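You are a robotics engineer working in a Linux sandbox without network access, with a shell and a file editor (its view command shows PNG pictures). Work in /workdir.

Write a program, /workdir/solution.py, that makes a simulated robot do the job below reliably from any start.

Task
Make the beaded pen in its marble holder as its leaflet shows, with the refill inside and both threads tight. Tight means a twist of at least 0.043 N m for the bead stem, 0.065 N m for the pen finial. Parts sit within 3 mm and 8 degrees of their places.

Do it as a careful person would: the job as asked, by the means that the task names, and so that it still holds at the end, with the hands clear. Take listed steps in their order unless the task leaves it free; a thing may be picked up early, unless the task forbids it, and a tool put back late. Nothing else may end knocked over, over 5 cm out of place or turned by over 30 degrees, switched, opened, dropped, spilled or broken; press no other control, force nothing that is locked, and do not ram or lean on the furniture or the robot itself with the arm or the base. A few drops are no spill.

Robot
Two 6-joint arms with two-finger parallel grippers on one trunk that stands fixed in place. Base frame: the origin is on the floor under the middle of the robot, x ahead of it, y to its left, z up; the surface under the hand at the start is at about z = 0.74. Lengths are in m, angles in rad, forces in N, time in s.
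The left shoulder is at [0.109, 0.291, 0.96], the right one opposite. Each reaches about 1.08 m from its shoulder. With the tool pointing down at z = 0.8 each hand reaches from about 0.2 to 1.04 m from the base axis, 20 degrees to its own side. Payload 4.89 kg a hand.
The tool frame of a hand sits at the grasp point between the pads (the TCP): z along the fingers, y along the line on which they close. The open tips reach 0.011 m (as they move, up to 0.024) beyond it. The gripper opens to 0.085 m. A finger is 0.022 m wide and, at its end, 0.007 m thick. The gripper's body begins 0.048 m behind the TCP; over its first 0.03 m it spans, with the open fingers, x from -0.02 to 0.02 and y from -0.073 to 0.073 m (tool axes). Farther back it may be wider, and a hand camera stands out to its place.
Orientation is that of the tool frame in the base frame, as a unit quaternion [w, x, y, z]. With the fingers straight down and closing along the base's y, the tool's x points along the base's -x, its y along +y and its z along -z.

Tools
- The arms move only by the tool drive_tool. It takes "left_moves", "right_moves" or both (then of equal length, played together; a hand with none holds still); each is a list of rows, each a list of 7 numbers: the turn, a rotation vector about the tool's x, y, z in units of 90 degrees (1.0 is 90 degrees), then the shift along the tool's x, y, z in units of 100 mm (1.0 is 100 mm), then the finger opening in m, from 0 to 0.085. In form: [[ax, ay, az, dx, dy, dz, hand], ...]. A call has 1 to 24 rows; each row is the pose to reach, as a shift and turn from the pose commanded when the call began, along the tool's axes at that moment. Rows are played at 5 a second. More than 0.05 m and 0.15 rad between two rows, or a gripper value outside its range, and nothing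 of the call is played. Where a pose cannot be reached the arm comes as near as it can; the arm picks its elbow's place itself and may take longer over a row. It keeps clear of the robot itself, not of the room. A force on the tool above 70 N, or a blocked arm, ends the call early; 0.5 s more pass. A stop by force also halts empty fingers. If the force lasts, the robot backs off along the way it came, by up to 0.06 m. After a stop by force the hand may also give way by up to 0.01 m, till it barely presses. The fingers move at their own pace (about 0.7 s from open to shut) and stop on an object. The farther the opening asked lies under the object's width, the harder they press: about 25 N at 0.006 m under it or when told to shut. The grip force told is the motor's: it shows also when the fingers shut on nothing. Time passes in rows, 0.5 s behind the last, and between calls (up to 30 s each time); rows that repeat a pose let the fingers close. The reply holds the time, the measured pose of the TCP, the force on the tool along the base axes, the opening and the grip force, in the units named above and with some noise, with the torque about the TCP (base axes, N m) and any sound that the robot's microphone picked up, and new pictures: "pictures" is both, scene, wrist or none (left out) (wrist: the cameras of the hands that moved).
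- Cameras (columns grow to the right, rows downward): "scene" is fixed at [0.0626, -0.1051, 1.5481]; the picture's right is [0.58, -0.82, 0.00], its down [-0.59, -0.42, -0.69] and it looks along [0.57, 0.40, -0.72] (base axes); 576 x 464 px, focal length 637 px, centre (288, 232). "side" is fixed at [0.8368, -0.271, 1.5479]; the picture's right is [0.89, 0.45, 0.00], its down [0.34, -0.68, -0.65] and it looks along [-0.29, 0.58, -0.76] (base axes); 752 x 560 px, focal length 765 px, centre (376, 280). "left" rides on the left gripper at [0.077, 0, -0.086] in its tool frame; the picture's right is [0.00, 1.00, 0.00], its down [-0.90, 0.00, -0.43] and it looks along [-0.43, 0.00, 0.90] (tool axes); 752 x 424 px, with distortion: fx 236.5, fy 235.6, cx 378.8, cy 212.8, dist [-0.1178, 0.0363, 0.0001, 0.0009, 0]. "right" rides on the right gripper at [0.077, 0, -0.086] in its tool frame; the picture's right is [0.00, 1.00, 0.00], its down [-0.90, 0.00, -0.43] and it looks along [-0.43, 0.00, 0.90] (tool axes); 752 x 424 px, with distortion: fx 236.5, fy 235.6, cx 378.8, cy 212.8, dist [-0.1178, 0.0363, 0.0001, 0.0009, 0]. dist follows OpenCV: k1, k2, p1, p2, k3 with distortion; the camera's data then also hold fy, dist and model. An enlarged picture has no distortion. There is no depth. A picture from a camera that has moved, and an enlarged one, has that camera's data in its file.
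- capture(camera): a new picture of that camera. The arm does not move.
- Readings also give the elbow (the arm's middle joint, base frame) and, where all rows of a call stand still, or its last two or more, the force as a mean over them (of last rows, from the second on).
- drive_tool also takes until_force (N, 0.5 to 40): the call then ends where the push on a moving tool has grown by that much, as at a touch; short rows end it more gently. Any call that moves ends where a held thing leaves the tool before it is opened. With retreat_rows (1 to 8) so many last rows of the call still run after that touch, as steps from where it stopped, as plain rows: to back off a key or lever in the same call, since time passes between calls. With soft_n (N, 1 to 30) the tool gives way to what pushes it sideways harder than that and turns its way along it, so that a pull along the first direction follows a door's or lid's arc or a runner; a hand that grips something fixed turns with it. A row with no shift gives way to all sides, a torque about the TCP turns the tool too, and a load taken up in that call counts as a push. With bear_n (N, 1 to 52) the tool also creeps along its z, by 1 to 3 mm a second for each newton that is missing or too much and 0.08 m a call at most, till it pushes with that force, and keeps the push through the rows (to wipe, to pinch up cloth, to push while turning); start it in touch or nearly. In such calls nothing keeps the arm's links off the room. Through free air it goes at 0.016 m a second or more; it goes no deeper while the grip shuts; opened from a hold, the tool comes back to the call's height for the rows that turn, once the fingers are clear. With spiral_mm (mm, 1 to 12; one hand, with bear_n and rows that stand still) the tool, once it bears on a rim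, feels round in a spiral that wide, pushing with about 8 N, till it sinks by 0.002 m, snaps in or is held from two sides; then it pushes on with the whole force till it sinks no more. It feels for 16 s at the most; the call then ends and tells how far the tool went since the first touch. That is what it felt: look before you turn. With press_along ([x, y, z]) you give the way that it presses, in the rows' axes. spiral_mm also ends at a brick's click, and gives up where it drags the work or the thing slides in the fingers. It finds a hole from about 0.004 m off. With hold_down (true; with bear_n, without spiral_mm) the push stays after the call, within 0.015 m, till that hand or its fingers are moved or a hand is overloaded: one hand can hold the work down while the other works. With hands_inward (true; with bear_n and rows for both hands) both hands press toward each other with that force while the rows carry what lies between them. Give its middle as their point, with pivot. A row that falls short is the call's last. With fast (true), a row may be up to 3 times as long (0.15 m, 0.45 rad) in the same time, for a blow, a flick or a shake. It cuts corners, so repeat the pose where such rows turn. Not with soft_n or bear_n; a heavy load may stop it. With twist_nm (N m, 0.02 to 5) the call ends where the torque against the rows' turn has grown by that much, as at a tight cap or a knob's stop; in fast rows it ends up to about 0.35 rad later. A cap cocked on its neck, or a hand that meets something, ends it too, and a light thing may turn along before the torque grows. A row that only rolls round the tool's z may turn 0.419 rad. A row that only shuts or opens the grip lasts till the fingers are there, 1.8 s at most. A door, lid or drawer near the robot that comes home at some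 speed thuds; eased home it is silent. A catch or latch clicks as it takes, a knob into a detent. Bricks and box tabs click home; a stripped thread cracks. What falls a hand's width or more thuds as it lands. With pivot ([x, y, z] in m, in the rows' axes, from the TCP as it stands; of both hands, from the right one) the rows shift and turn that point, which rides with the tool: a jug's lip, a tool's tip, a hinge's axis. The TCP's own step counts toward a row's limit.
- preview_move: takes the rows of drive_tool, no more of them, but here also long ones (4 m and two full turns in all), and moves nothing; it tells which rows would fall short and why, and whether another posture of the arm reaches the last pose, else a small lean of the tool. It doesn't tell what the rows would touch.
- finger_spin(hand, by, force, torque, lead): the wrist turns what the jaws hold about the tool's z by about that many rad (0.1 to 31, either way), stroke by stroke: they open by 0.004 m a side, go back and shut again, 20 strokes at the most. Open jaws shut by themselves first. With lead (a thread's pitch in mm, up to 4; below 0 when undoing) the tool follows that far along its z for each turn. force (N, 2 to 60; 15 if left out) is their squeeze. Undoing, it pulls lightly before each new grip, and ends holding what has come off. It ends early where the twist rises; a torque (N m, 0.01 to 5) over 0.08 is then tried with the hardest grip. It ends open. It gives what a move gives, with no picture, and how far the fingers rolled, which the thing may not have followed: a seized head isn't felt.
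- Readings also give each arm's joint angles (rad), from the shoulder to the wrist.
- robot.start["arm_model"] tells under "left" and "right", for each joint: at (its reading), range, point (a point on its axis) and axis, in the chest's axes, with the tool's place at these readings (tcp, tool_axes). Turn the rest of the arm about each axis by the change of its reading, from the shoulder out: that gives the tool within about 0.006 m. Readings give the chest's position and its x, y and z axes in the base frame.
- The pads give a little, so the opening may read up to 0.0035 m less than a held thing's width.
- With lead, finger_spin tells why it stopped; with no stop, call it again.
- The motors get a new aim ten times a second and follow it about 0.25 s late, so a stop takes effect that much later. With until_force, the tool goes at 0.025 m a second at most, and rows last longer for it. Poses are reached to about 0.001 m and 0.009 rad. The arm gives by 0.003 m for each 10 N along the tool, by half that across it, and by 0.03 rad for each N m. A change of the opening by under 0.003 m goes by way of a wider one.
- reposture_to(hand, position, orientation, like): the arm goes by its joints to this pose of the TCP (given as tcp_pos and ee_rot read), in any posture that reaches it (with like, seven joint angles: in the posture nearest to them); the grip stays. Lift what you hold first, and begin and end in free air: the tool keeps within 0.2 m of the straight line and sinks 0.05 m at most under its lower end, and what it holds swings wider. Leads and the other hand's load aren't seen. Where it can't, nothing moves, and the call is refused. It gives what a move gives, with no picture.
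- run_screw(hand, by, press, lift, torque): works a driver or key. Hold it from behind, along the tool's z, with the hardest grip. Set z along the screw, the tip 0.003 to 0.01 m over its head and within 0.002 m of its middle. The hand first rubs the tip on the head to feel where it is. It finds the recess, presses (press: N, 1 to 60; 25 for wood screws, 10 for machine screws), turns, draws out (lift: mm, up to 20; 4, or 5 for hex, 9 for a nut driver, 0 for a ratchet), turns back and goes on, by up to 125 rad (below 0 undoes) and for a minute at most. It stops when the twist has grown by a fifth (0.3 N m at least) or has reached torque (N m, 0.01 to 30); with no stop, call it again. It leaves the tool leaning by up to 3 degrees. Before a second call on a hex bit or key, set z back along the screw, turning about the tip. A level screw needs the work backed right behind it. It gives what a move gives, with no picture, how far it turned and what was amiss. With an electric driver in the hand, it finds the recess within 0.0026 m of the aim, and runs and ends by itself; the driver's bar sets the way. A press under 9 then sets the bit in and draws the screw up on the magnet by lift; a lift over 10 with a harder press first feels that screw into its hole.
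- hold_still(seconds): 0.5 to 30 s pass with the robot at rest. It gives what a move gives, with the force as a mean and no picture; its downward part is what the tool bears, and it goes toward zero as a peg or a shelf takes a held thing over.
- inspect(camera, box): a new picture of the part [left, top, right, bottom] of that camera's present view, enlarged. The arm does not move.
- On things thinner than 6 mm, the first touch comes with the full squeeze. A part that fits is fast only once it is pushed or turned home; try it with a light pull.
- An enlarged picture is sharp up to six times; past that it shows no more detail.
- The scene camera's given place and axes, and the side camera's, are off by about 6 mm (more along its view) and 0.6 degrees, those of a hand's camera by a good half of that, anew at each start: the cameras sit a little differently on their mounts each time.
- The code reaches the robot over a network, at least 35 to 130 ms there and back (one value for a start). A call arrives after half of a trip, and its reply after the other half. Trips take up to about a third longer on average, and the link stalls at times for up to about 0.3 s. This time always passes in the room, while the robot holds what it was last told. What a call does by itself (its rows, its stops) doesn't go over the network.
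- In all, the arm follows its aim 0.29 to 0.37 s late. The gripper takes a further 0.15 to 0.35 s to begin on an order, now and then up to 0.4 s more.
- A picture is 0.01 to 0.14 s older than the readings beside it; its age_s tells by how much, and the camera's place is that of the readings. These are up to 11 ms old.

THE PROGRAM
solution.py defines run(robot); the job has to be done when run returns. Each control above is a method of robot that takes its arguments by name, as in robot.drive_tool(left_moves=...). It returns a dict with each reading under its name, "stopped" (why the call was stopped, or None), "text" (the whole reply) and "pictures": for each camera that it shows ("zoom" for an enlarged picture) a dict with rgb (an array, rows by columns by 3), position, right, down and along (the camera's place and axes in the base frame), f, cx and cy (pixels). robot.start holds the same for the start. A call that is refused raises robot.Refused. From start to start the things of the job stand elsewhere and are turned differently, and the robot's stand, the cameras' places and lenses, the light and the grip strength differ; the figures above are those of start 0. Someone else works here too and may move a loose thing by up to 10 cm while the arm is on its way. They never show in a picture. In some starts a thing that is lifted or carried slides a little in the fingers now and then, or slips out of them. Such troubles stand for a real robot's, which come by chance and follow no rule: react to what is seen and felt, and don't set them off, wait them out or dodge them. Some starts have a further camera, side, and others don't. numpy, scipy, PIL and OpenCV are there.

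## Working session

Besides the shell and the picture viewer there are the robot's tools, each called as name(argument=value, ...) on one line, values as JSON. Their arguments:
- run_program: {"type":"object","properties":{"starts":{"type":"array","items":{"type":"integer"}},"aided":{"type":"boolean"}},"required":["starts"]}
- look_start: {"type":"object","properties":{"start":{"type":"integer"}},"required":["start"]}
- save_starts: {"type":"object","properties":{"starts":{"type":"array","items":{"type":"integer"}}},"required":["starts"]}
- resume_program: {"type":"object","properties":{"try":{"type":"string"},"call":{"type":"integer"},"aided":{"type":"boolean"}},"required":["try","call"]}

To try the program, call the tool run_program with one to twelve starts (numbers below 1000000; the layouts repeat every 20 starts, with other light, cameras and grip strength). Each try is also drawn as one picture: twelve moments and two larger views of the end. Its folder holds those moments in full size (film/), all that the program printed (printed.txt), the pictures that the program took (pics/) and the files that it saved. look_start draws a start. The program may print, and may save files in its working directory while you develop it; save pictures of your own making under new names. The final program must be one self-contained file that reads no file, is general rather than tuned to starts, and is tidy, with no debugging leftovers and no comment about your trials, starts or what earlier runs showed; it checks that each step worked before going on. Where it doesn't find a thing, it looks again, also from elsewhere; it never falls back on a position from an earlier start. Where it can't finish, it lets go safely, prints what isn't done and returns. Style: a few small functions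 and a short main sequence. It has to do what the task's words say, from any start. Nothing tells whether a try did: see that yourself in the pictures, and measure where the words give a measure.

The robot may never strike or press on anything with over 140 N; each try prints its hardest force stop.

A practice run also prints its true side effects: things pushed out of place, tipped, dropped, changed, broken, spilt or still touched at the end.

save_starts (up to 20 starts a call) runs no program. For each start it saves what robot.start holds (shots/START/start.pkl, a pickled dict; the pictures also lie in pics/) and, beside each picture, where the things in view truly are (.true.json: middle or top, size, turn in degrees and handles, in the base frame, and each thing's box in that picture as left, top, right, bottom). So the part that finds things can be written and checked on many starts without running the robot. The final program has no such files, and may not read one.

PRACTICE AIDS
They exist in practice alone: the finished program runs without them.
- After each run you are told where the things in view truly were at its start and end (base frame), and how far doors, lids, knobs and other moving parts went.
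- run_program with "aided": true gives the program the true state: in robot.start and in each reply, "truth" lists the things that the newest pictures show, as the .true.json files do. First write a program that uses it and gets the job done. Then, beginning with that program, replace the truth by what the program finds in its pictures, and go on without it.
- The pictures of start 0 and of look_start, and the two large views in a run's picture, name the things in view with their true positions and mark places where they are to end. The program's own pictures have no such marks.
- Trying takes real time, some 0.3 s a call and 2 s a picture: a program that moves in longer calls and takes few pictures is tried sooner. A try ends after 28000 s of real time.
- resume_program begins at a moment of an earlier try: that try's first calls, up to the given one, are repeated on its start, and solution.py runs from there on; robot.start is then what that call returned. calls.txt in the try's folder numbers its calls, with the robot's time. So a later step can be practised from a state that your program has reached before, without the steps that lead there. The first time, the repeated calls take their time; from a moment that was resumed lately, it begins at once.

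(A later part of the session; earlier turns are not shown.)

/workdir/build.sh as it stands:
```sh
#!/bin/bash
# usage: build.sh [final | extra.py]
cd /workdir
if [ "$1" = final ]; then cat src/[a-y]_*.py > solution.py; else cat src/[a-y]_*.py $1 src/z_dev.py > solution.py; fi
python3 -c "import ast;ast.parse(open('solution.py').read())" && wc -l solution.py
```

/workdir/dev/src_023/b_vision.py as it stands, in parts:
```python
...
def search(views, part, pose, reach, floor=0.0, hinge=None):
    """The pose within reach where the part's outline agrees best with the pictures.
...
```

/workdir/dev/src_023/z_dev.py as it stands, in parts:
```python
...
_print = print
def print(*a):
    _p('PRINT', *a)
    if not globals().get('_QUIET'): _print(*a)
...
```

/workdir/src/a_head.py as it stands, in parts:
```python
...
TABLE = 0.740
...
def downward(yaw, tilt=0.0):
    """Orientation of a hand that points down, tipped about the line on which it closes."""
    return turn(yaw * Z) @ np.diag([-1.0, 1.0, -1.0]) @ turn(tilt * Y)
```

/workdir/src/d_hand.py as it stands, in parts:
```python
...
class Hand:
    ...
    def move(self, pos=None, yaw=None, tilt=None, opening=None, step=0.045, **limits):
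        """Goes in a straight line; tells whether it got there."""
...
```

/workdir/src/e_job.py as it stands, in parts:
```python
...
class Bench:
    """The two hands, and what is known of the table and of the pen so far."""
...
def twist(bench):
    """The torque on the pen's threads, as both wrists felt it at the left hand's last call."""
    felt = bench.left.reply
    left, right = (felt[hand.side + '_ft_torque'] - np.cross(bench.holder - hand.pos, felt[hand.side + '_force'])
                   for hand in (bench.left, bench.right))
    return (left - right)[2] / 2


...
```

```bash
cd /workdir; awk '$1>=418 && $1<=470' runs/029_start401/trace.txt | cut -c1-230; echo; echo 406; awk '$1>=55 && $1<=85' runs/029_start406/trace.txt | cut -c1-230
```

```text
 418.1    #244 drive l 1 [737.1 231.1 920.3] F [0.0, 0.3, 1.0] Tz 0.0 -0.03 w 0.0307 g 0.0 
 419.3    #245 drive l 2 [737.3 231.1 965. ] F [0.1, -0.3, -0.6] Tz -0.02 -0.01 w 0.0307 g 0.0 
 420.2    #246 drive l 1 [735.3 230.1 965.2] F [-0.2, -0.4, -0.1] Tz 0.0 -0.01 w 0.0307 g 0.0 
 420.2 FIT 78 pic [60] white bead score 0.71 moved [-3.   0.8  0. ] foot [732.  230.6 740. ] top [737.4 231.  903.9] lean 1.9
 420.2 <do white bead -> True
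 420.2 <best_grip brass bead -> [0.0, 0.0, 0.0]
 422.9    #248 drive l 7 [677.   73.1 964.9] F [0.2, -0.1, -0.8] Tz 0.03 -0.01 w 0.0307 g 0.0 
 422.9 FIT 79 pic [61] brass bead score 0.92 moved [ 0.3 -1.2  0. ] foot [677.4  72.3 740. ] top [677.4  72.3 748. ] lean 0.0
 422.9 <best_grip brass bead -> [0.0, 0.0, 0.0]
 424.7    #250 drive l 1 [677.1  72.2 964.7] F [-0.3, -1.3, -0.7] Tz -0.04 0.01 w 0.0307 g 0.1 
 432.4    #251 drive l 4 [677.   73.1 790.2] F [-0.6, 0.1, -0.9] Tz 0.02 0.03 w 0.0307 g 0.0 
 432.4 FIT 80 pic [62] brass bead score 0.89 moved [0.3 0.  0. ] foot [677.7  72.3 740. ] top [677.7  72.3 748. ] lean 0.0
 434.7    #253 drive l 4 [678.3  71.8 765.1] F [-0.2, -0.1, -0.3] Tz 0.03 0.02 w 0.0307 g 0.1 
 436.0    #254 drive l 1 [678.3  71.8 765.3] F [0.0, 0.2, -0.3] Tz 0.03 0.0 w 0.0128 g 39.7 
 437.4    #255 drive l 3 [678.1  71.6 800.4] F [0.4, 0.1, -0.1] Tz -0.04 0.0 w 0.0128 g 39.4 
 437.4 <take brass bead -> True
 439.3    #256 drive l 5 [678.5  71.8 965.7] F [-0.4, 0.4, -0.5] Tz 0.01 0.01 w 0.0128 g 39.8 
 440.9    #257 drive l 4 [735.3 229.5 965.9] F [-0.3, -0.4, -0.4] Tz -0.04 0.01 w 0.0 g 28.4  heard: thud
 442.4    #258 drive l 1 [735.4 229.4 965.6] F [-0.6, 0.4, 0.3] Tz 0.0 0.0 w 0.03 g 0.1 
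 443.3    #259 drive l 1 [734.6 229.3 965.6] F [0.3, 0.2, -0.3] Tz -0.04 0.0 w 0.03 g 0.0 
 443.3 FIT 81 pic [63] brass bead score 0.49 moved [ 1.8 -3.7  0. ] foot [736.7 226.1 740. ] top [733.4 231.3 911.9] lean 2.1
 446.5    #261 drive l 10 [734.7 230.4 965.1] F [-0.4, -0.2, -0.2] Tz 0.0 -0.01 w 0.03 g 0.1 
 446.5 FIT 82 pic [64] brass bead score 0.49 moved [10.2 -0.   0.1] foot [745.2 229.8 740.1] top [736.2 234.8 911.8] lean 3.4
 446.5 PRINT Trouble with the brass bead: it is not seen on the stem.
 448.0    #263 drive l 1 [734.7 230.4 965.1] F [0.3, 0.2, -0.1] Tz 0.01 -0.03 w 0.03 g 0.1 
 448.0 <let_go -> 
 450.7    #264 drive l 10 [ 765.3  250.1 1110.4] F [-0.1, 0.8, 0.4] Tz -0.01 0.01 w 0.03 g 0.0 
 450.7 <look_over_table -> 
 457.7    #266 drive l 4 [735.3 229.7 965.1] F [-0.7, -0.9, 0.3] Tz -0.01 0.01 w 0.03 g 0.0 
 457.7 FIT 83 pic [66] holder score 0.64 moved [ 0.1 -0.2  0. ] foot [735.1 229.8 740. ] top [735.1 229.8 782. ] lean 0.0
 457.7 <best_grip brass bead -> [1.05, 0.0, 0.0]
 460.7    #268 drive l 9 [712.8 169.9 964.3] F [-0.1, 0.2, -0.5] Tz 0.0 0.04 w 0.03 g 0.0 
 460.7 FIT 84 pic [67] brass bead score 0.92 moved [0.1 0.  0. ] foot [713.2 170.  740. ] top [713.2 170.  748. ] lean 0.0
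 460.7 <best_grip brass bead -> [1.05, 0.0, 0.0]
 462.5    #270 drive l 1 [713.4 169.9 964.3] F [-0.5, -0.8, 0.1] Tz 0.03 -0.01 w 0.03 g 0.1 

406
  56.5    #26 drive l 2 [734.1 335.5 824.3] F [0.1, 0.1, 0.3] Tz 0.03 -0.01 w 0.03 g 0.0 
  56.5 FIT 35 pic [11] barrel score 0.90 moved [-0.  0.  0.] foot [732.7 333.6 744. ] top [732.7 333.6 822. ] lean 0.0
  57.8    #28 drive l 1 [733.4 334.2 826.6] F [-0.4, -0.9, 0.0] Tz 0.0 -0.01 w 0.03 g 0.1 
  59.1    #29 drive l 1 [733.5 334.1 826.6] F [0.7, -0.2, 0.5] Tz 0.02 -0.02 w 0.0121 g 32.8 
  60.4    #30 drive l 3 [733.7 331.8 860.8] F [-0.1, 0.0, 0.3] Tz 0.02 -0.01 w 0.0121 g 32.8 
  60.4 <take barrel -> True
  61.6    #31 drive l 3 [732.4 332.1 966.3] F [0.2, 0.0, -0.5] Tz -0.04 0.0 w 0.0121 g 32.6 
  63.0    #32 drive l 3 [684.8 228.7 966.4] F [-0.2, 0.5, 0.2] Tz -0.01 0.01 w 0.0121 g 32.8 
  64.0    #33 drive l 2 [683.3 228.2 885. ] F [0.6, 0.3, 0.3] Tz 0.0 0.02 w 0.0121 g 33.0 
  64.0 FIT 36 pic [12] holder score 0.75 moved [-0.1  0.4  0. ] foot [685.  230.1 740. ] top [685.  230.1 782. ] lean 0.0
  64.0 FIT 37 pic [13] barrel score 0.85 moved [ 0.1 -0.1  0. ] foot [682.6 227.9 802.4] top [682.4 228.2 880.4] lean 0.3
  66.1    #36 drive l 4 [686.3 228.9 867.8] F [-1.0, -0.8, 0.6] Tz -0.01 -0.02 w 0.0121 g 32.7 
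  67.0    #37 drive l 1 [685.7 229.8 866.8] F [-0.2, 0.5, 0.6] Tz 0.06 0.03 w 0.0121 g 32.8 
  69.0    #38 drive l 11 [686.8 231.5 851.2] F [0.4, -1.4, -0.5] Tz -0.01 -0.01 w 0.0121 g 33.4 stopped in row 7 (left hand): the force on the tool changed 
  69.0 <lower_into -> 0.0134
  70.6    #39 drive l 4 [686.2 230.9 883.9] F [-0.6, 0.4, -0.2] Tz -0.01 0.02 w 0.0121 g 32.8 
  71.9    #40 drive l 3 [685.  230.5 965.8] F [-0.4, 0.1, -1.3] Tz 0.0 0.0 w 0.0121 g 32.7 
  72.8    #41 drive l 1 [684.8 229.  965.9] F [0.6, -0.2, -0.1] Tz 0.0 -0.02 w 0.0121 g 32.7 
  73.9    #42 drive l 2 [685.4 231.  881.3] F [-0.7, 0.0, 0.2] Tz 0.02 -0.01 w 0.0121 g 33.0 
  73.9 FIT 38 pic [14] holder score 0.75 moved [-0.3  0.7  0. ] foot [684.8 230.4 740. ] top [684.8 230.4 782. ] lean 0.0
  73.9 FIT 39 pic [15] barrel score 0.85 moved [ 0.  -0.1  0. ] foot [684.5 230.6 798.7] top [684.5 231.1 876.7] lean 0.4
  75.9    #45 drive l 4 [687.5 229.9 867.2] F [1.0, 0.1, -0.3] Tz 0.0 -0.01 w 0.0121 g 33.2 
  76.8    #46 drive l 1 [686.  230.3 867.6] F [0.1, -0.2, -0.1] Tz 0.01 0.02 w 0.0121 g 33.1 
  79.7    #47 drive l 11 [685.4 230.8 828.6] F [-0.1, 0.0, 4.5] Tz -0.03 0.02 w 0.0121 g 32.6 
  79.7 <lower_into -> 0.036
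  81.4    #48 drive l 1 [685.3 230.8 828.7] F [0.0, -0.1, -0.8] Tz 0.0 0.03 w 0.0297 g 0.0 
  82.9    #49 drive l 4 [683.6 231.6 961.7] F [0.5, 0.5, -0.5] Tz 0.01 0.01 w 0.0297 g 0.0 
  83.8    #50 drive l 1 [685.3 229.7 963.8] F [-0.4, -0.2, 1.0] Tz 0.03 0.0 w 0.0297 g 0.1 
  83.8 FIT 40 pic [16] barrel score 0.94 moved [ 0.6  0.7 -0. ] foot [685.6 230.4 740. ] top [685.4 230.4 824. ] lean 0.1
  83.8 <do barrel -> True
```

```bash
cd /workdir; echo 402; awk '$1>=390 && $1<=425' runs/029_start402/trace.txt | grep -v '#' | cut -c1-200; echo 405; awk '($1>=244 && $1<=258) || ($1>=425 && $1<=446)' runs/029_start405/trace.txt | grep -v '#'| cut -c1-200; echo 404;  awk '($1>=316 && $1<=330)' runs/029_start404/trace.txt | grep -v '#'| cut -c1-200; echo 409;  awk '($1>=272 && $1<=286)' runs/029_start409/trace.txt | grep -v '#'| cut -c1-200
```

```text
402
 390.9 FIT 73 pic [54] purple bead score 0.84 moved [-0.5  1.4  0. ] foot [834.5 231.6 740. ] top [836.5 230.8 894. ] lean 0.8
 390.9 <do purple bead -> True
 390.9 <best_grip white bead -> [0.0, 0.0, 0.0]
 394.6 FIT 74 pic [55] white bead score 0.54 moved [-3.  -0.6  0. ] foot [765.9 254.2 740. ] top [765.9 254.2 750. ] lean 0.0
 394.6 LYING score 0.66 middle [766.3 255.  747.6] heading 1.83
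 399.1 <look_over_table -> 
 399.1 <best_grip white bead -> [0.0, 0.0, 0.0]
 404.8 FIT 75 pic [57] white bead score 0.54 moved [-3.9 -0.6  0. ] foot [766.2 254.3 740. ] top [766.2 254.3 750. ] lean 0.0
 404.8 LYING score 0.64 middle [766.6 254.9 747.6] heading 1.83
 404.8 <best_grip white bead -> [0.0, 0.0, 0.0]
 410.0 FIT 76 pic [58] white bead score 0.31 moved [-8.7 13.1  0. ] foot [580.4  59.  740. ] top [580.4  59.  750. ] lean 0.0
 410.0 LYING score 0.44 middle [579.5  56.9 747.6] heading -1.05
 415.3 <look_over_table -> 
 415.3 <best_grip white bead -> [0.15, 0.0, 0.0]
 421.8 FIT 77 pic [60] white bead score 0.90 moved [-1.5 -0.1  0. ] foot [917.4 187.  740. ] top [917.4 187.  750. ] lean 0.0
 421.8 <best_grip white bead -> [0.15, 0.0, 0.0]
405
 244.1 FIT 55 pic [32] teal bead score 0.17 moved [-0.6 -0.7  0. ] foot [541.6 215.  740. ] top [541.6 215.  750. ] lean 0.0
 244.1 LYING score 0.26 middle [540.2 215.6 747.6] heading -1.57
 252.7 <look_over_table -> 
 252.7 <best_grip teal bead -> [-0.6, 0.0, 0.0]
 256.7 FIT 56 pic [34] teal bead score 0.90 moved [-0.6  0.2  0. ] foot [603.3 169.8 740. ] top [603.3 169.8 750. ] lean 0.0
 256.7 <best_grip teal bead -> [1.35, 0.0, 0.0]
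 429.4 <lower_into -> 0.0243
 432.6 FIT 80 pic [63] white bead score 0.73 moved [-0.5 -2.9  0. ] foot [734.6 276.9 740. ] top [737.3 281.7 903.9] lean 1.9
 432.6 <do white bead -> True
 434.8 <look_over_table -> 
 439.4 <look_over_table -> 
 439.4 <best_grip brass bead -> [0.0, 0.0, 0.0]
 444.8 FIT 81 pic [66] brass bead score 0.93 moved [-0.6 -0.7  0. ] foot [644.3 190.4 740. ] top [644.3 190.4 748. ] lean 0.0
 444.8 <best_grip brass bead -> [0.0, 0.0, 0.0]
404
 324.6 <look_over_table -> 
 324.6 <best_grip daisy bead -> [-0.6, 0.0, 0.0]
409
 280.1 <look_over_table -> 
 280.1 <best_grip teal bead -> [-0.6, 0.0, 0.0]
 285.4 FIT 56 pic [34] teal bead score 0.90 moved [-0.3 -1.   0. ] foot [829.8 240.6 740. ] top [829.8 240.6 750. ] lean 0.0
 285.4 <best_grip teal bead -> [-0.6, 0.0, 0.0]
```

```bash
cd /workdir; cat > dev/slips.py <<'E'
import glob,re,os
from collections import Counter
C=Counter();N=Counter()
for d in sorted(glob.glob('/workdir/runs/*')):
    f=d+'/trace.txt'
    if not os.path.exists(f): continue
    part=None;out=[];last=-99
    for l in open(f):
        m=re.search(r'<take (.+?) -> True',l)
        if m: part=m[1];N[part]+=1
        if re.search('thud|left the tool',l) and '#' in l:
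            t=float(l.split()[0])
            if t-last>8:
                out.append('%s@%.0f'%(part,t));C[part]+=1
            last=t
    if out: print(os.path.basename(d),out)
print(C);print(N)
E
python3 dev/slips.py; ls runs | cut -c1-3 | uniq -c | tr '\n' ';'
```

```text
017_start22 ['brass bead@193']
019_start13 ['brass bead@464', 'finial@583', 'finial@612']
019_start14 ['brass bead@221', 'teal bead@281', 'purple bead@423', 'white bead@527', 'finial@760', 'finial@786', 'finial@879']
019_start16 ['daisy bead@377', 'finial@755']
019_start2 ['brass bead@218', 'purple bead@428', 'finial@610', 'finial@640']
019_start5 ['brass bead@210', 'pink bead@303']
019_start9 ['teal bead@250', 'finial@772', 'finial@836']
020_start1 ['brass bead@202', 'pink bead@293', 'daisy bead@386', 'brass bead@668', 'finial@766']
020_start10 ['brass bead@239', 'pink bead@367', 'purple bead@545', 'white bead@688', 'brass bead@749', 'finial@923']
020_start15 ['brass bead@517', 'finial@586']
020_start18 ['brass bead@191', 'white bead@609', 'finial@740', 'finial@773', 'finial@971']
020_start3 ['brass bead@199', 'teal bead@266', 'pink bead@414', 'finial@896', 'finial@930', 'finial@989']
020_start6 ['brass bead@190', 'teal bead@250', 'white bead@574', 'finial@825', 'finial@878']
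021_start27 ['brass bead@216']
028_start373 ['teal bead@229']
029_start401 ['brass bead@441']
Counter({'finial': 21, 'brass bead': 15, 'teal bead': 5, 'white bead': 4, 'pink bead': 4, 'purple bead': 3, 'daisy bead': 2})
Counter({'brass bead': 186, 'finial': 173, 'daisy bead': 103, 'pink bead': 102, 'white bead': 102, 'teal bead': 101, 'purple bead': 100, 'barrel': 96, 'stem': 89, 'refill': 77})
      1 002;      1 003;      1 004;      1 005;      1 006;      1 007;      1 008;      1 009;      8 010;      1 011;      1 012;      1 013;      1 014;      4 015;      8 016;     12 017;      4 018;      6 019;      6 020;      6 021;      6 022;     12 023;      6 024;      4 025;     12 026;      6 027;      3 028;     12 029;
```

```bash
cd /workdir; grep -il "crack" runs/*/trace.txt runs/*/printed.txt runs/*/calls.txt 2>/dev/null; python3 - <<'E'
import glob,re,os
rows=[]
for d in sorted(glob.glob('/workdir/runs/02[1-9]*')):
    f=d+'/trace.txt'
    if not os.path.exists(f): continue
    tw=[];g=0;k=0
    for l in open(f):
        m=re.search(r' g (\S+)',l)
        if m and ' l ' in l: g=max(g,float(m[1]))
        if '<twist' in l: tw.append(float(l.split()[-1]))
        elif '<tighten' in l:
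            rows.append((k,g,os.path.basename(d),tw));tw=[];k+=1
for k in (0,1):
    print('thread',k)
    for r in sorted(r for r in rows if r[0]==k):
        print('%.0f'%r[1],r[2][:3],r[2][9:],' '.join('%.2f'%x for x in r[3][-8:]), '(%d)'%len(r[3]))
E
```

```text
thread 0
20 021 34 0.03 0.04 0.05 0.06 0.06 0.06 0.09 0.08 (9)
21 023 202 0.05 0.04 0.06 0.07 0.08 0.05 0.08 0.06 (10)
23 027 322 0.02 0.03 0.03 0.05 0.07 0.08 0.08 (7)
24 029 400 0.04 0.03 0.04 0.05 0.08 0.08 0.08 (7)
25 021 41 0.04 0.04 0.06 0.07 0.07 0.05 0.08 0.09 (8)
25 024 228 0.02 0.03 0.05 0.06 0.08 0.06 0.07 0.09 (8)
25 023 204 0.05 0.02 0.03 0.04 0.06 0.08 0.07 0.09 (8)
26 024 222 0.03 0.06 0.07 0.04 0.04 0.08 0.08 0.07 (9)
26 023 205 0.05 0.06 0.04 0.09 0.04 0.07 0.07 0.08 (8)
28 027 328 0.02 0.05 0.04 0.09 0.06 0.05 0.10 0.07 (9)
28 024 233 0.01 0.06 0.06 0.06 0.07 0.10 (6)
28 029 409 0.02 0.06 0.04 0.06 0.04 0.08 0.08 0.07 (8)
29 023 208 0.05 0.05 0.03 0.05 0.04 0.08 0.09 0.06 (8)
29 022 39 0.02 0.01 0.07 0.06 0.07 0.08 0.08 (7)
30 023 209 0.06 0.07 0.07 0.07 0.07 0.08 (6)
30 022 24 0.08 0.05 0.05 0.07 0.08 0.05 0.05 0.09 (13)
31 021 27 0.05 0.07 0.07 0.08 (4)
32 029 403 0.03 0.06 0.04 0.06 0.07 0.08 0.07 (7)
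32 029 408 0.02 0.05 0.05 0.05 0.06 0.10 (6)
32 025 240 0.04 0.02 0.07 0.08 0.07 (5)
33 021 42 0.05 0.02 0.06 0.08 0.03 0.06 0.07 0.10 (9)
33 025 253 0.05 0.09 0.06 0.02 0.07 0.10 0.05 0.15 (12)
33 021 36 0.05 0.07 0.04 0.05 0.08 0.07 0.07 (7)
33 022 43 0.03 0.06 0.07 0.07 0.08 (5)
33 022 28 0.06 0.04 0.05 0.06 0.08 0.07 0.11 (7)
34 029 406 0.04 0.00 0.05 0.06 0.08 0.06 0.06 0.14 (8)
34 029 411 0.04 0.05 0.06 0.07 0.11 (5)
35 024 227 0.07 0.09 0.04 0.06 0.04 0.07 0.07 0.09 (10)
35 025 248 0.07 0.06 0.05 0.06 0.07 0.09 (6)
35 027 313 0.03 0.05 0.07 0.05 0.04 0.08 0.09 (7)
36 023 207 0.01 0.03 0.04 0.05 0.07 0.10 (6)
36 023 206 0.00 0.06 0.07 0.07 0.03 0.10 0.12 (7)
36 021 32 0.02 0.06 0.04 0.08 0.07 0.11 (6)
37 029 402 -0.00 0.02 0.05 0.10 0.07 (5)
38 024 225 0.04 0.05 0.05 0.06 0.09 0.06 0.08 (7)
38 029 407 0.03 0.04 0.07 0.05 0.08 0.10 (6)
38 022 31 0.03 0.02 0.06 0.09 0.05 0.07 0.10 (7)
40 023 200 0.01 0.08 0.06 0.05 0.11 (5)
40 027 318 0.02 0.05 0.05 0.06 0.09 0.08 (6)
40 029 401 0.02 0.06 0.01 0.06 0.08 0.07 (6)
41 022 37 0.04 0.05 0.06 0.07 0.06 0.08 0.05 0.07 (8)
41 029 404 0.07 0.05 0.06 0.04 0.08 0.08 0.06 0.12 (9)
41 023 201 0.01 0.06 0.07 0.07 0.05 0.08 0.08 (7)
42 024 220 0.05 0.05 0.07 0.04 0.05 0.08 0.06 0.07 (8)
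42 023 203 0.06 0.08 0.07 0.07 0.06 0.08 (6)
43 029 410 0.05 0.05 0.07 0.08 0.11 (5)
44 029 405 0.05 0.05 0.08 0.04 0.09 (5)
44 023 210 0.04 0.07 0.08 0.06 0.10 (5)
44 023 211 0.08 0.08 0.08 (3)
44 025 245 0.04 0.06 0.09 0.05 0.07 0.08 (6)
45 027 316 0.05 0.07 0.05 0.09 0.06 0.08 (6)
thread 1
20 021 34 0.01 0.05 0.06 0.08 0.09 0.05 0.12 0.13 (11)
22 023 202 -0.02 0.01 0.07 0.08 0.07 0.09 0.10 0.12 (11)
23 027 322 -0.00 0.02 0.07 0.10 0.06 0.10 0.11 0.08 (14)
24 029 400 0.07 0.06 0.09 0.08 0.10 0.13 (6)
25 021 41 0.03 0.06 0.09 0.08 0.08 0.11 0.08 0.07 (12)
25 024 228 0.02 0.05 0.10 0.10 0.12 (5)
25 023 204 0.10 0.12 0.11 (3)
26 024 222 -0.01 0.02 0.06 0.08 0.10 0.09 0.10 0.13 (15)
27 023 205 0.06 0.07 0.08 0.07 0.12 0.06 0.10 0.12 (14)
28 027 328 0.00 0.06 0.10 0.10 0.13 (5)
28 024 233 0.06 0.06 0.04 0.04 0.02 0.08 0.09 0.12 (10)
29 029 409 0.06 0.07 0.09 0.06 0.07 0.10 0.10 0.12 (10)
30 023 208 0.05 0.11 0.09 0.12 (4)
30 023 209 0.08 0.03 0.06 0.06 0.05 0.10 0.09 0.10 (12)
31 021 27 0.10 0.09 0.07 0.06 0.07 0.10 0.09 0.12 (8)
32 029 403 -0.01 0.00 -0.02 0.01 0.05 0.12 0.10 0.15 (8)
32 029 408 0.05 0.10 0.10 0.12 (4)
33 025 240 0.06 0.11 0.07 0.08 0.10 0.13 (6)
33 021 36 0.12 0.12 0.11 (3)
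33 021 42 0.06 0.08 0.11 0.08 0.08 0.09 0.07 0.10 (13)
34 029 406 0.07 0.07 0.10 0.11 0.06 0.11 (6)
34 025 253 0.07 0.08 0.06 0.06 0.07 0.11 0.10 0.12 (9)
35 029 411 0.10 0.09 0.12 (3)
35 024 227 0.11 0.14 0.12 (3)
36 023 207 0.12 0.13 0.12 (3)
36 027 313 0.06 0.09 0.09 0.08 0.09 0.08 0.11 (7)
36 025 248 0.01 -0.02 -0.03 0.01 0.06 0.08 0.10 0.15 (8)
36 023 206 0.11 0.10 0.11 (3)
36 021 32 0.14 0.12 0.13 (3)
37 029 402 0.09 0.10 0.14 (3)
38 024 225 0.02 0.01 0.00 0.03 0.05 0.09 0.10 0.12 (12)
38 029 407 0.14 0.11 0.12 (3)
40 023 200 0.11 0.11 0.11 (3)
40 029 401 0.08 0.12 0.11 (3)
41 027 318 0.07 0.11 0.10 (3)
42 023 201 0.04 0.03 0.03 0.01 0.02 0.10 0.12 0.12 (9)
42 029 404 0.12 0.09 0.11 (3)
42 023 203 0.09 0.06 0.06 0.03 0.04 0.07 0.13 0.13 (8)
43 024 220 0.09 0.13 0.08 (3)
43 029 410 0.19 0.23 0.16 (3)
44 029 405 0.16 0.19 0.15 (3)
45 023 210 0.09 0.11 0.12 (3)
45 023 211 0.16 0.14 0.13 (3)
45 025 245 0.11 0.11 0.12 (3)
46 027 316 0.11 0.11 0.10 (3)
```

```bash
cd /workdir; grep -n "<tighten" runs/029_start410/trace.txt; L=$(grep -n "<tighten" runs/029_start410/trace.txt | tail -1 | cut -d: -f1); sed -n "$((L-42)),$((L+3))p" runs/029_start410/trace.txt | cut -c1-170; head -3 runs/029_start410/calls.txt | cut -c1-200; tail -2 runs/029_start410/trace.txt
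```

```text
161: 194.7 <tighten -> 
428: 602.2 <tighten -> 
 519.4    #306 drive l 12 [539.5 234.5 942.7] F [-0.6, -0.4, 0.0] Tz 0.02 -0.02 w 0.0141 g 14.1 
 520.7    #307 drive l 1 [539.5 234.5 942.7] F [1.0, 0.5, -0.6] Tz 0.01 0.01 w 0.0218 g 0.0 
 524.0    #308 drive l 13 [540.1 233.7 942.9] F [-0.3, -0.8, 0.3] Tz 0.01 0.01 w 0.0218 g 0.1 
 525.3    #309 drive l 1 [540.  233.6 942.8] F [-0.8, 0.5, -0.5] Tz 0.02 -0.02 w 0.014 g 17.3 
 528.6    #310 drive l 13 [539.3 234.9 942.4] F [1.7, 0.8, -0.5] Tz 0.05 -0.02 w 0.0137 g 16.2 
 530.1    #311 drive l 1 [539.3 234.9 942.4] F [0.1, -0.4, -0.3] Tz 0.0 -0.01 w 0.0221 g 0.0 
 533.4    #312 drive l 13 [538.9 234.2 941.5] F [0.5, -0.1, 0.2] Tz 0.03 0.01 w 0.0221 g 0.0 
 534.5    #313 drive l 1 [538.8 234.2 941.4] F [-0.1, 0.3, -0.2] Tz 0.03 -0.01 w 0.0138 g 17.3 
 537.9    #314 drive l 13 [538.9 234.4 941.2] F [-0.5, -0.2, 0.3] Tz 0.01 -0.06 w 0.0138 g 16.8 
 539.2    #315 drive l 1 [539.  234.1 942.3] F [-0.3, 0.0, 0.4] Tz 0.01 0.03 w 0.0213 g 0.0 
 542.5    #316 drive l 13 [539.8 234.3 941.8] F [-0.5, 0.3, 1.1] Tz 0.0 0.0 w 0.0213 g 0.1 
 543.8    #317 drive l 1 [539.9 234.1 941.9] F [-0.2, -0.4, 0.1] Tz 0.0 -0.04 w 0.0137 g 12.8 
 547.1    #318 drive l 13 [539.3 234.6 941.4] F [0.8, 0.8, -0.2] Tz 0.01 -0.02 w 0.0137 g 12.7 
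 548.4    #319 drive l 1 [539.3 234.6 941.4] F [0.5, -0.5, -0.2] Tz 0.02 0.0 w 0.0216 g 0.1 
 551.8    #320 drive l 13 [538.4 234.1 941.1] F [0.2, -0.7, -0.3] Tz 0.0 -0.01 w 0.0216 g 0.0 
 553.3    #321 drive l 1 [538.3 234.1 941.1] F [0.9, 0.5, 0.5] Tz -0.03 0.02 w 0.0138 g 17.0 
 556.6    #322 drive l 13 [538.8 234.6 940.6] F [-0.5, -0.1, 0.2] Tz -0.02 0.03 w 0.0136 g 15.8 
 558.4    #323 drive l 1 [538.7 234.3 940.7] F [-0.4, 0.1, 0.0] Tz 0.01 0.01 w 0.0218 g 0.1 
 561.7    #324 drive l 13 [538.2 234.9 940.9] F [0.4, 0.1, -0.3] Tz -0.01 0.0 w 0.0218 g 0.1 
 563.0    #325 drive l 1 [538.1 234.8 941. ] F [0.3, -1.1, -0.4] Tz -0.01 -0.01 w 0.0141 g 17.8 
 566.3    #326 drive l 13 [538.5 233.9 940.3] F [-1.6, 0.8, 0.4] Tz 0.0 -0.03 w 0.0141 g 17.0 
 567.6    #327 drive l 1 [538.5 233.9 940.3] F [0.3, 0.7, -0.4] Tz 0.02 -0.02 w 0.0218 g 0.2 
 571.0    #328 drive l 13 [538.9 233.8 940. ] F [-0.1, -0.4, 0.2] Tz -0.01 0.01 w 0.0218 g 0.1 
 572.5    #329 drive l 1 [538.9 233.8 940.1] F [0.0, 0.1, -0.4] Tz 0.03 0.01 w 0.0141 g 16.9 
 575.8    #330 drive l 13 [538.2 233.9 939.7] F [1.3, 0.5, 0.2] Tz 0.04 -0.04 w 0.0138 g 16.8 
 577.1    #331 drive l 1 [538.4 234.  940.1] F [0.8, -0.2, -0.1] Tz 0.04 0.0 w 0.0218 g 0.1 
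 580.4    #332 drive l 13 [539.  234.4 940.7] F [-0.1, -0.2, 0.6] Tz 0.03 -0.02 w 0.0218 g 0.0 
 581.9    #333 drive l 1 [538.9 234.2 940.8] F [-0.7, -0.2, -0.1] Tz 0.03 -0.02 w 0.0139 g 17.1 
 585.2    #334 drive l 13 [539.6 234.6 938.9] F [0.1, -0.1, 0.0] Tz 0.08 -0.1 w 0.0135 g 17.6 
 586.5    #335 drive l 1 [539.7 234.6 938.9] F [0.0, 0.2, 0.6] Tz 0.0 -0.03 w 0.0219 g 0.1 
 589.9    #336 drive l 13 [539.4 234.4 940.2] F [0.2, 0.4, -1.0] Tz -0.04 0.0 w 0.0219 g 0.1 
 591.2    #337 drive l 1 [539.2 234.2 940.2] F [-0.6, -0.1, -0.7] Tz 0.01 0.03 w 0.014 g 18.0 
 594.5    #338 drive l 13 [539.7 234.5 939. ] F [-0.7, 0.0, -0.4] Tz 0.11 -0.09 w 0.0133 g 18.4 
 595.8    #339 drive l 1 [539.7 234.4 939. ] F [0.3, -0.2, 0.3] Tz 0.01 -0.02 w 0.0221 g 0.1 
 597.9    #340 drive l 7 [539.  234.1 939.7] F [-2.0, 0.4, -0.1] Tz 0.01 0.0 w 0.0221 g 0.1 
 599.4    #341 drive l 1 [539.  234.2 939.8] F [-0.4, 0.9, 0.5] Tz 0.04 0.01 w 0.0136 g 43.2 
 600.3    #342 drive l 1 [539.1 234.2 939.7] F [0.9, 0.6, 3.1] Tz 0.22 -0.16 w 0.0136 g 42.7 
 600.3 <twist -> 0.1916
 601.2    #343 drive l 1 [538.6 234.5 939.9] F [0.8, -1.1, 3.6] Tz 0.23 -0.24 w 0.0136 g 43.1 
 601.2 <twist -> 0.2345
 602.2    #344 drive l 1 [539.7 234.2 939.8] F [-1.1, -0.7, 4.5] Tz 0.18 -0.15 w 0.0136 g 42.7 
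 602.2 <twist -> 0.1646
 602.2 <tighten -> 
 604.1    #345 drive l 1 [539.4 234.2 939.8] F [-0.2, 0.3, -0.2] Tz 0.01 -0.01 w 0.0303 g 0.0 
 605.0    #346 drive l 1 [539.8 234.3 963.9] F [-0.1, -0.5, 0.2] Tz 0.02 0.04 w 0.0303 g 0.1 
 606.5    #347 drive r 1 [529.7 222.1 805.4] F [-0.4, -0.4, -0.8] Tz -0.01 -0.01 w 0.0399 g 0.1 
1 4.1 s reposture_to
2 6.6 s drive_tool
3 6.6 s inspect
 682.6 PRINT The pen is made.
 682.6 mount [  -1.9  -30.3 -118.9    6.3    3.9   -6.1] holder [0.5 0.2 0.7]
```

```bash
cd /workdir; cat > dev/x9.py <<'E'


def _main(robot):
    bench = Bench(robot); hand = bench.left
    bench.holder = np.array([0.535, 0.23, TABLE])
    hand.opening = 0.0
    out = []
    for i in range(30):
        hand.move(None, hand.yaw - 0.035)
        out.append('%.2f' % twist(bench) + ('*' + hand.reply['text'][-80:] if 'heard' in hand.reply['text'] else ''))
    _print(' '.join(out))
E
./build.sh dev/x9.py
```

```text
1179 solution.py
```

resume_program(try="029_start410", call=344)

```text
start 410: the program ran to its end; ended at 626 s after 32 calls; force stops 0; side effects: pn barrel is still touched; picture: runs/030_start410/film.png
truly, at the start (base frame, m): pen barrel middle [0.491, 0.355, 0.783], turned -78.0 degrees; ink refill middle [0.447, 0.346, 0.777], turned -78.0 degrees; brass spacer bead middle [0.642, 0.262, 0.744], turned -90.0 degrees; teal clay bead middle [0.431, 0.022, 0.745], turned -137.0 degrees; pink clay bead middle [0.423, 0.095, 0.746], turned 59.0 degrees; daisy clay bead middle [0.608, 0.275, 0.748], turned -122.0 degrees; purple clay bead middle [0.466, 0.141, 0.746], turned 2.0 degrees; white clay bead middle [0.493, 0.081, 0.745], turned -176.0 degrees; brass spacer bead middle [0.331, 0.372, 0.744], turned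 157.0 degrees; bead stem middle [0.403, 0.337, 0.818], turned -78.0 degrees; pen finial middle [0.517, 0.157, 0.747], turned -52.0 degrees; pendant box middle [0.535, -0.058, 0.749], turned -86.0 degrees; marble pen holder middle [0.535, 0.23, 0.761], turned -90.0 degrees; earring box middle [0.425, -0.058, 0.749], turned -86.0 degrees; pen leaflet middle [0.819, 0.242, 0.873], turned -102.0 degrees; pen parts block middle [0.447, 0.346, 0.757], turned -78.0 degrees
truly, at the end (base frame, m): pen barrel middle [0.534, 0.231, 0.785], turned -73.0 degrees; ink refill middle [0.534, 0.23, 0.786], turned -69.0 degrees; brass spacer bead middle [0.533, 0.231, 0.84], turned -26.0 degrees; teal clay bead middle [0.534, 0.231, 0.849], turned 154.0 degrees; pink clay bead middle [0.534, 0.23, 0.86], turned -14.0 degrees; daisy clay bead middle [0.722, 0.434, 0.748], turned 56.0 degrees; purple clay bead middle [0.466, 0.141, 0.746], turned 2.0 degrees; white clay bead middle [0.493, 0.081, 0.745], turned -176.0 degrees; brass spacer bead middle [0.331, 0.372, 0.744], turned 157.0 degrees; bead stem middle [0.534, 0.231, 0.869], turned 80.0 degrees; pen finial middle [0.517, 0.157, 0.747], turned -52.0 degrees; marble pen holder middle [0.534, 0.231, 0.761], turned -90.0 degrees; pen parts block middle [0.446, 0.346, 0.757], turned -78.0 degrees; pen leaflet middle [0.819, 0.242, 0.873], turned -102.0 degrees; pendant box middle [0.535, -0.058, 0.749], turned -86.0 degrees; earring box middle [0.425, -0.058, 0.749], turned -86.0 degrees
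truly, parts that move: pink mailer left back ear turns from 90 (shut) to 0 (open) degrees: 0 at the start, 0 to 0 on the way, 0 at the end; pink mailer left lid wing turns from 90 (shut) to 0 (open) degrees: 0 at the start, 0 to 0 on the way, 0 at the end; pink mailer back wall turns from 90 (shut) to 0 (open) degrees: -0 at the start, -0 to -0 on the way, -0 at the end; pink mailer lid turns from 90 (shut) to 0 (open) degrees: -0 at the start, -0 to -0 on the way, -0 at the end; pink mailer left outer wall turns from 90 (shut) to 0 (open) degrees: -0 at the start, -0 to -0 on the way, -0 at the end; pink mailer left inner wall turns from 90 (shut) to 0 (open) degrees: -0 at the start, -0 to -0 on the way, -0 at the end; pink mailer left wall top turns from 90 (shut) to 0 (open) degrees: -0 at the start, -0 to -0 on the way, -0 at the end
0.02 0.00 0.00 0.01 0.01 0.00 0.01 -0.00 -0.00 0.00 0.02 0.01 0.01 -0.01 0.01 0.01 -0.00 0.01 0.01 -0.00 0.00 -0.01 -0.00 -0.01 0.01 -0.00 -0.01 -0.01 -0.02 -0.01
sim 626 s, real 67 s, 0 pictures
```

```bash
cd /workdir; cat > dev/x9.py <<'E'


_tighten0 = tighten
def tighten(bench, point, step, needed):
    _tighten0(bench, point, step, needed)
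    hand = bench.left
    lever = hand.aim[1].T @ (point - hand.aim[0])
    out = []
    for i in range(20):
        yaw = hand.yaw - step
        hand.move(point - downward(yaw, hand.tilt) @ lever, yaw)
        out.append('%.2f' % twist(bench) + ('*' + hand.reply['text'][-80:] if 'heard' in hand.reply['text'] else ''))
    _print('over', needed, hand.reply['left_grasp_force'], ' '.join(out))
E
./build.sh dev/x9.py
```

```text
1181 solution.py
```

run_program(starts=[410,405,316])

```text
start 410: the program ran to its end; ended at 691 s after 439 calls; force stops 0; side effects: none; picture: runs/031_start410/film.png
truly, at the start (base frame, m): pen barrel middle [0.491, 0.355, 0.783], turned -78.0 degrees; ink refill middle [0.447, 0.346, 0.777], turned -78.0 degrees; brass spacer bead middle [0.642, 0.262, 0.744], turned -90.0 degrees; teal clay bead middle [0.431, 0.022, 0.745], turned -137.0 degrees; pink clay bead middle [0.423, 0.095, 0.746], turned 59.0 degrees; daisy clay bead middle [0.608, 0.275, 0.748], turned -122.0 degrees; purple clay bead middle [0.466, 0.141, 0.746], turned 2.0 degrees; white clay bead middle [0.493, 0.081, 0.745], turned -176.0 degrees; brass spacer bead middle [0.331, 0.372, 0.744], turned 157.0 degrees; bead stem middle [0.403, 0.337, 0.818], turned -78.0 degrees; pen finial middle [0.517, 0.157, 0.747], turned -52.0 degrees; pendant box middle [0.535, -0.058, 0.749], turned -86.0 degrees; marble pen holder middle [0.535, 0.23, 0.761], turned -90.0 degrees; earring box middle [0.425, -0.058, 0.749], turned -86.0 degrees; pen leaflet middle [0.819, 0.242, 0.873], turned -102.0 degrees; pen parts block middle [0.447, 0.346, 0.757], turned -78.0 degrees
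truly, at the end (base frame, m): pen barrel middle [0.534, 0.23, 0.785], turned -111.0 degrees; ink refill middle [0.534, 0.23, 0.786], turned -101.0 degrees; brass spacer bead middle [0.534, 0.23, 0.84], turned -62.0 degrees; teal clay bead middle [0.534, 0.23, 0.849], turned 112.0 degrees; pink clay bead middle [0.534, 0.23, 0.86], turned -57.0 degrees; daisy clay bead middle [0.533, 0.23, 0.874], turned -76.0 degrees; purple clay bead middle [0.533, 0.229, 0.888], turned -115.0 degrees; white clay bead middle [0.533, 0.229, 0.899], turned 65.0 degrees; brass spacer bead middle [0.533, 0.23, 0.908], turned 42.0 degrees; bead stem middle [0.534, 0.23, 0.869], turned 39.0 degrees; pen finial middle [0.533, 0.23, 0.92], turned 8.0 degrees; pink mailer left back ear middle [0.521, -0.214, 0.741], turned to 0.0 degrees (shut 90.0, open 0.0); pink mailer left lid wing middle [0.603, -0.221, 0.741], turned to 0.0 degrees (shut 90.0, open 0.0); pink mailer back wall middle [0.523, -0.315, 0.741], turned to -0.0 degrees (shut 90.0, open 0.0); pink mailer lid middle [0.602, -0.315, 0.741], turned to -0.0 degrees (shut 90.0, open 0.0); pink mailer left outer wall middle [0.443, -0.205, 0.741], turned to -0.0 degrees (shut 90.0, open 0.0)
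truly, parts that move: pink mailer left back ear turns from 90 (shut) to 0 (open) degrees: 0 at the start, 0 to 0 on the way, 0 at the end; pink mailer left lid wing turns from 90 (shut) to 0 (open) degrees: 0 at the start, 0 to 0 on the way, 0 at the end; pink mailer back wall turns from 90 (shut) to 0 (open) degrees: -0 at the start, -0 to -0 on the way, -0 at the end; pink mailer lid turns from 90 (shut) to 0 (open) degrees: -0 at the start, -0 to -0 on the way, -0 at the end; pink mailer left outer wall turns from 90 (shut) to 0 (open) degrees: -0 at the start, -0 to -0 on the way, -0 at the end; pink mailer left inner wall turns from 90 (shut) to 0 (open) degrees: -0 at the start, -0 to -0 on the way, -0 at the end; pink mailer left wall top turns from 90 (shut) to 0 (open) degrees: -0 at the start, -0 to -0 on the way, -0 at the end
over 0.043 42.2 0.13 0.09 0.08 0.12 0.13 0.18 0.19 0.20 0.16 0.14 0.10 0.11 0.12 0.15 0.19 0.17 0.13 0.11 0.07 0.09
over 0.065 43.1 0.18 0.24 0.27 0.26 0.26 0.22 0.15 0.15 0.13 0.12 0.08 0.07 0.06 0.04 0.11 0.10 0.10 0.19 0.19 0.23
The pen is made.
sim 691 s, real 1728 s, 85 pictures

start 405: the program ran to its end; ended at 613 s after 389 calls; force stops 0; side effects: none; picture: runs/031_start405/film.png
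truly, at the start (base frame, m): pen barrel middle [0.775, 0.421, 0.783], turned -72.0 degrees; ink refill middle [0.732, 0.407, 0.777], turned -72.0 degrees; brass spacer bead middle [0.644, 0.19, 0.744], turned -160.0 degrees; teal clay bead middle [0.542, 0.215, 0.745], turned -164.0 degrees; pink clay bead middle [0.549, 0.051, 0.746], turned -114.0 degrees; daisy clay bead middle [0.599, 0.139, 0.748], turned 156.0 degrees; purple clay bead middle [0.56, 0.413, 0.746], turned -135.0 degrees; white clay bead middle [0.806, 0.147, 0.745], turned -177.0 degrees; brass spacer bead middle [0.53, 0.152, 0.744], turned 172.0 degrees; bead stem middle [0.689, 0.393, 0.818], turned -72.0 degrees; pen finial middle [0.812, 0.109, 0.747], turned -26.0 degrees; earring box middle [0.625, -0.008, 0.749], turned -86.0 degrees; pink mailer left inner wall middle [0.643, -0.093, 0.741], turned to -0.0 degrees (shut 90.0, open 0.0); pen parts block middle [0.732, 0.407, 0.757], turned -72.0 degrees; pink mailer left wall top middle [0.643, -0.124, 0.741], turned to -0.0 degrees (shut 90.0, open 0.0); pink mailer left front ear middle [0.565, -0.164, 0.741], turned to -0.0 degrees (shut 90.0, open 0.0)
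truly, at the end (base frame, m): pen barrel middle [0.736, 0.279, 0.785], turned -108.0 degrees; ink refill middle [0.736, 0.28, 0.786], turned -107.0 degrees; brass spacer bead middle [0.737, 0.28, 0.908], turned 91.0 degrees; teal clay bead middle [0.737, 0.28, 0.849], turned 81.0 degrees; pink clay bead middle [0.737, 0.28, 0.86], turned 117.0 degrees; daisy clay bead middle [0.737, 0.28, 0.874], turned 48.0 degrees; purple clay bead middle [0.737, 0.28, 0.888], turned 116.0 degrees; white clay bead middle [0.737, 0.28, 0.899], turned -130.0 degrees; brass spacer bead middle [0.736, 0.279, 0.84], turned 89.0 degrees; bead stem middle [0.737, 0.28, 0.869], turned 31.0 degrees; pen finial middle [0.737, 0.28, 0.92], turned 84.0 degrees; pink mailer front wall middle [0.563, -0.265, 0.741], turned to 0.0 degrees (shut 90.0, open 0.0); pink mailer left front ear middle [0.565, -0.164, 0.741], turned to -0.0 degrees (shut 90.0, open 0.0); pink mailer middle [0.643, -0.265, 0.741], turned -90.0 degrees; pink mailer left outer wall middle [0.643, -0.155, 0.741], turned to -0.0 degrees (shut 90.0, open 0.0); pink mailer left wall top middle [0.643, -0.124, 0.741], turned to -0.0 degrees (shut 90.0, open 0.0)
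truly, parts that move: pink mailer left inner wall turns from 90 (shut) to 0 (open) degrees: -0 at the start, -0 to -0 on the way, -0 at the end; pink mailer left wall top turns from 90 (shut) to 0 (open) degrees: -0 at the start, -0 to -0 on the way, -0 at the end; pink mailer left front ear turns from 90 (shut) to 0 (open) degrees: -0 at the start, -0 to -0 on the way, -0 at the end; pink mailer front wall turns from 90 (shut) to 0 (open) degrees: 0 at the start, 0 to 0 on the way, 0 at the end; pink mailer left outer wall turns from 90 (shut) to 0 (open) degrees: -0 at the start, -0 to -0 on the way, -0 at the end
over 0.043 42.6 0.09 0.08 0.12 0.18 0.20 0.15 0.12 0.10 0.10 0.16 0.20 0.20 0.22 0.19 0.13 0.09 0.09 0.14 0.13 0.18
over 0.065 43.2 0.14 0.10 0.12 0.13 0.17 0.23 0.26 0.27 0.28 0.30 0.25 0.22 0.17 0.20 0.16 0.16 0.11 0.11 0.08 0.09
The pen is made.
sim 613 s, real 1524 s, 77 pictures

start 316: the program ran to its end; ended at 685 s after 409 calls; force stops 0; side effects: none; picture: runs/031_start316/film.png
truly, at the start (base frame, m): pen barrel middle [0.668, 0.403, 0.783], turned -62.0 degrees; ink refill middle [0.629, 0.381, 0.777], turned -62.0 degrees; brass spacer bead middle [0.616, 0.033, 0.744], turned 149.0 degrees; teal clay bead middle [0.664, 0.142, 0.745], turned -142.0 degrees; pink clay bead middle [0.571, 0.153, 0.746], turned -87.0 degrees; daisy clay bead middle [0.566, 0.295, 0.748], turned -83.0 degrees; purple clay bead middle [0.777, 0.099, 0.746], turned -165.0 degrees; white clay bead middle [0.809, 0.152, 0.745], turned 72.0 degrees; brass spacer bead middle [0.561, 0.108, 0.744], turned 115.0 degrees; bead stem middle [0.589, 0.36, 0.818], turned -62.0 degrees; pen finial middle [0.738, 0.153, 0.747], turned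 14.0 degrees; pen parts block middle [0.629, 0.381, 0.757], turned -62.0 degrees; earring box middle [0.625, -0.058, 0.749], turned -86.0 degrees; pink mailer left inner wall middle [0.643, -0.143, 0.741], turned to -0.0 degrees (shut 90.0, open 0.0); pink mailer left wall top middle [0.643, -0.174, 0.741], turned to -0.0 degrees (shut 90.0, open 0.0); pink mailer left front ear middle [0.565, -0.214, 0.741], turned to -0.0 degrees (shut 90.0, open 0.0)
truly, at the end (base frame, m): pen barrel middle [0.735, 0.23, 0.785], turned -84.0 degrees; ink refill middle [0.736, 0.23, 0.786], turned -78.0 degrees; brass spacer bead middle [0.737, 0.23, 0.908], turned -160.0 degrees; teal clay bead middle [0.736, 0.23, 0.849], turned 143.0 degrees; pink clay bead middle [0.736, 0.23, 0.86], turned -172.0 degrees; daisy clay bead middle [0.736, 0.23, 0.874], turned -166.0 degrees; purple clay bead middle [0.737, 0.23, 0.888], turned 109.0 degrees; white clay bead middle [0.737, 0.23, 0.899], turned -9.0 degrees; brass spacer bead middle [0.736, 0.23, 0.84], turned -140.0 degrees; bead stem middle [0.736, 0.23, 0.869], turned 54.0 degrees; pen finial middle [0.737, 0.23, 0.92], turned -179.0 degrees; pink mailer left front ear middle [0.565, -0.214, 0.741], turned to -0.0 degrees (shut 90.0, open 0.0); pink mailer left outer wall middle [0.643, -0.205, 0.741], turned to -0.0 degrees (shut 90.0, open 0.0); pink mailer left wall top middle [0.643, -0.174, 0.741], turned to -0.0 degrees (shut 90.0, open 0.0); pink mailer front wall middle [0.563, -0.315, 0.741], turned to 0.0 degrees (shut 90.0, open 0.0); pink mailer left inner wall middle [0.643, -0.143, 0.741], turned to -0.0 degrees (shut 90.0, open 0.0)
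truly, parts that move: pink mailer left inner wall turns from 90 (shut) to 0 (open) degrees: -0 at the start, -0 to -0 on the way, -0 at the end; pink mailer left wall top turns from 90 (shut) to 0 (open) degrees: -0 at the start, -0 to -0 on the way, -0 at the end; pink mailer left front ear turns from 90 (shut) to 0 (open) degrees: -0 at the start, -0 to -0 on the way, -0 at the end; pink mailer left outer wall turns from 90 (shut) to 0 (open) degrees: -0 at the start, -0 to -0 on the way, -0 at the end; pink mailer front wall turns from 90 (shut) to 0 (open) degrees: 0 at the start, 0 to 0 on the way, 0 at the end
over 0.043 44.9 0.12 0.08 0.06 0.09 0.12 0.16 0.15 0.16 0.16 0.11 0.14 0.12 0.07 0.11 0.14 0.17 0.13 0.18 0.13 0.11
over 0.065 45.3 0.15 0.20 0.20 0.19 0.17 0.21 0.21 0.19 0.17 0.16 0.17 0.13 0.13 0.09 0.04 0.04 0.03 -0.00 0.03 0.08
The pen is made.
sim 685 s, real 1789 s, 80 pictures
```

```bash
cd /workdir; ls shots | tr '\n' ' '; ls shots/0 shots/0/pics 2>/dev/null; ls pics | head -40; python3 - <<'E'
import json,glob
for f in sorted(glob.glob('/workdir/shots/0/pics/*.true.json')):
    t=json.load(open(f))
    t=t if isinstance(t,list) else t.get('things',t)
    print(f,[x for x in t if 'leaflet' in x['name']])
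E
```

```text
0 1 10 11 12 13 14 15 16 17 18 19 2 3 4 5 6 7 8 9 shots/0:
pics
start.pkl

shots/0/pics:
000_left.json
000_left.png
000_left.true.json
000_right.json
000_right.png
000_right.true.json
000_scene.json
000_scene.png
000_scene.true.json
000_side.json
000_side.png
000_side.true.json
fin.png
m.png
m1.png
m2.png
nud.png
scenes0.png
scenes1.png
scenes2.png
scenes3.png
/workdir/shots/0/pics/000_left.true.json []
/workdir/shots/0/pics/000_right.true.json []
/workdir/shots/0/pics/000_scene.true.json []
/workdir/shots/0/pics/000_side.true.json []
```

```bash
cd /workdir; python3 - <<'E'
import json,glob
for s in range(20):
  for f in sorted(glob.glob(f'/workdir/shots/{s}/pics/*.true.json')):
    t=json.load(open(f))
    t=t if isinstance(t,list) else t.get('things',t)
    L=[x for x in t if 'leaflet' in x['name']]
    if L: print(s,f[-20:],L[0])
E
ls dev; ls runs/029_start400 runs/029_start400/film
```

```text
3 s/000_left.true.json {'name': 'pen leaflet', 'centre': [0.772, 0.343, 0.873], 'size': [0.42, 0.193, 0.265], 'yaw': -102.0, 'tilt': 0, 'foot_top_z': [0.74, 1.005], 'box': [-237, 186, 406, 557]}
3 /000_right.true.json {'name': 'pen leaflet', 'centre': [0.772, 0.343, 0.873], 'size': [0.42, 0.193, 0.265], 'yaw': -102.0, 'tilt': 0, 'foot_top_z': [0.74, 1.005], 'box': [450, 179, 987, 535]}
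3 /000_scene.true.json {'name': 'pen leaflet', 'centre': [0.772, 0.343, 0.873], 'size': [0.42, 0.193, 0.265], 'yaw': -102.0, 'tilt': 0, 'foot_top_z': [0.74, 1.005], 'box': [216, 24, 452, 274]}
3 s/000_side.true.json {'name': 'pen leaflet', 'centre': [0.772, 0.343, 0.873], 'size': [0.42, 0.193, 0.265], 'yaw': -102.0, 'tilt': 0, 'foot_top_z': [0.74, 1.005], 'box': [516, 136, 738, 425]}
base.py
drops.py
e1.py
e2.py
e3.py
e4.py
e5.py
e6.py
e7.py
e8.py
events.py
fin.pkl
inhand.py
kin.py
layouts.py
lean.py
leanscore.py
logs.py
nud.py
onpen.py
saved.py
showlog.py
slides.py
slips.py
solution_026.py
src_023
src_v1
t1.py
t2.py
tcal.py
tclose.py
tdaisy.py
tfh.py
tfin.py
tfin2.py
tfin3.py
tfin4.py
tfin5.py
tfin6.py
tfin7.py
tfin8.py
tgrip.py
tgrip2.py
thover.py
tleaf.py
tlow.py
tlycol.py
tmap.py
tsight.py
tslide.py
tsurvey.py
vis.py
x1.py
x2.py
x3.py
x4.py
x5.py
x6.py
x7.py
x8.py
x9.py
runs/029_start400:
calls.txt
film
film.png
log.pkl
pics
printed.txt
solution.py
trace.txt

runs/029_start400/film:
00_0s.png
01_29s.png
02_64s.png
03_89s.png
04_116s.png
05_147s.png
06_195s.png
07_251s.png
08_312s.png
09_386s.png
10_507s.png
11_616s.png
```

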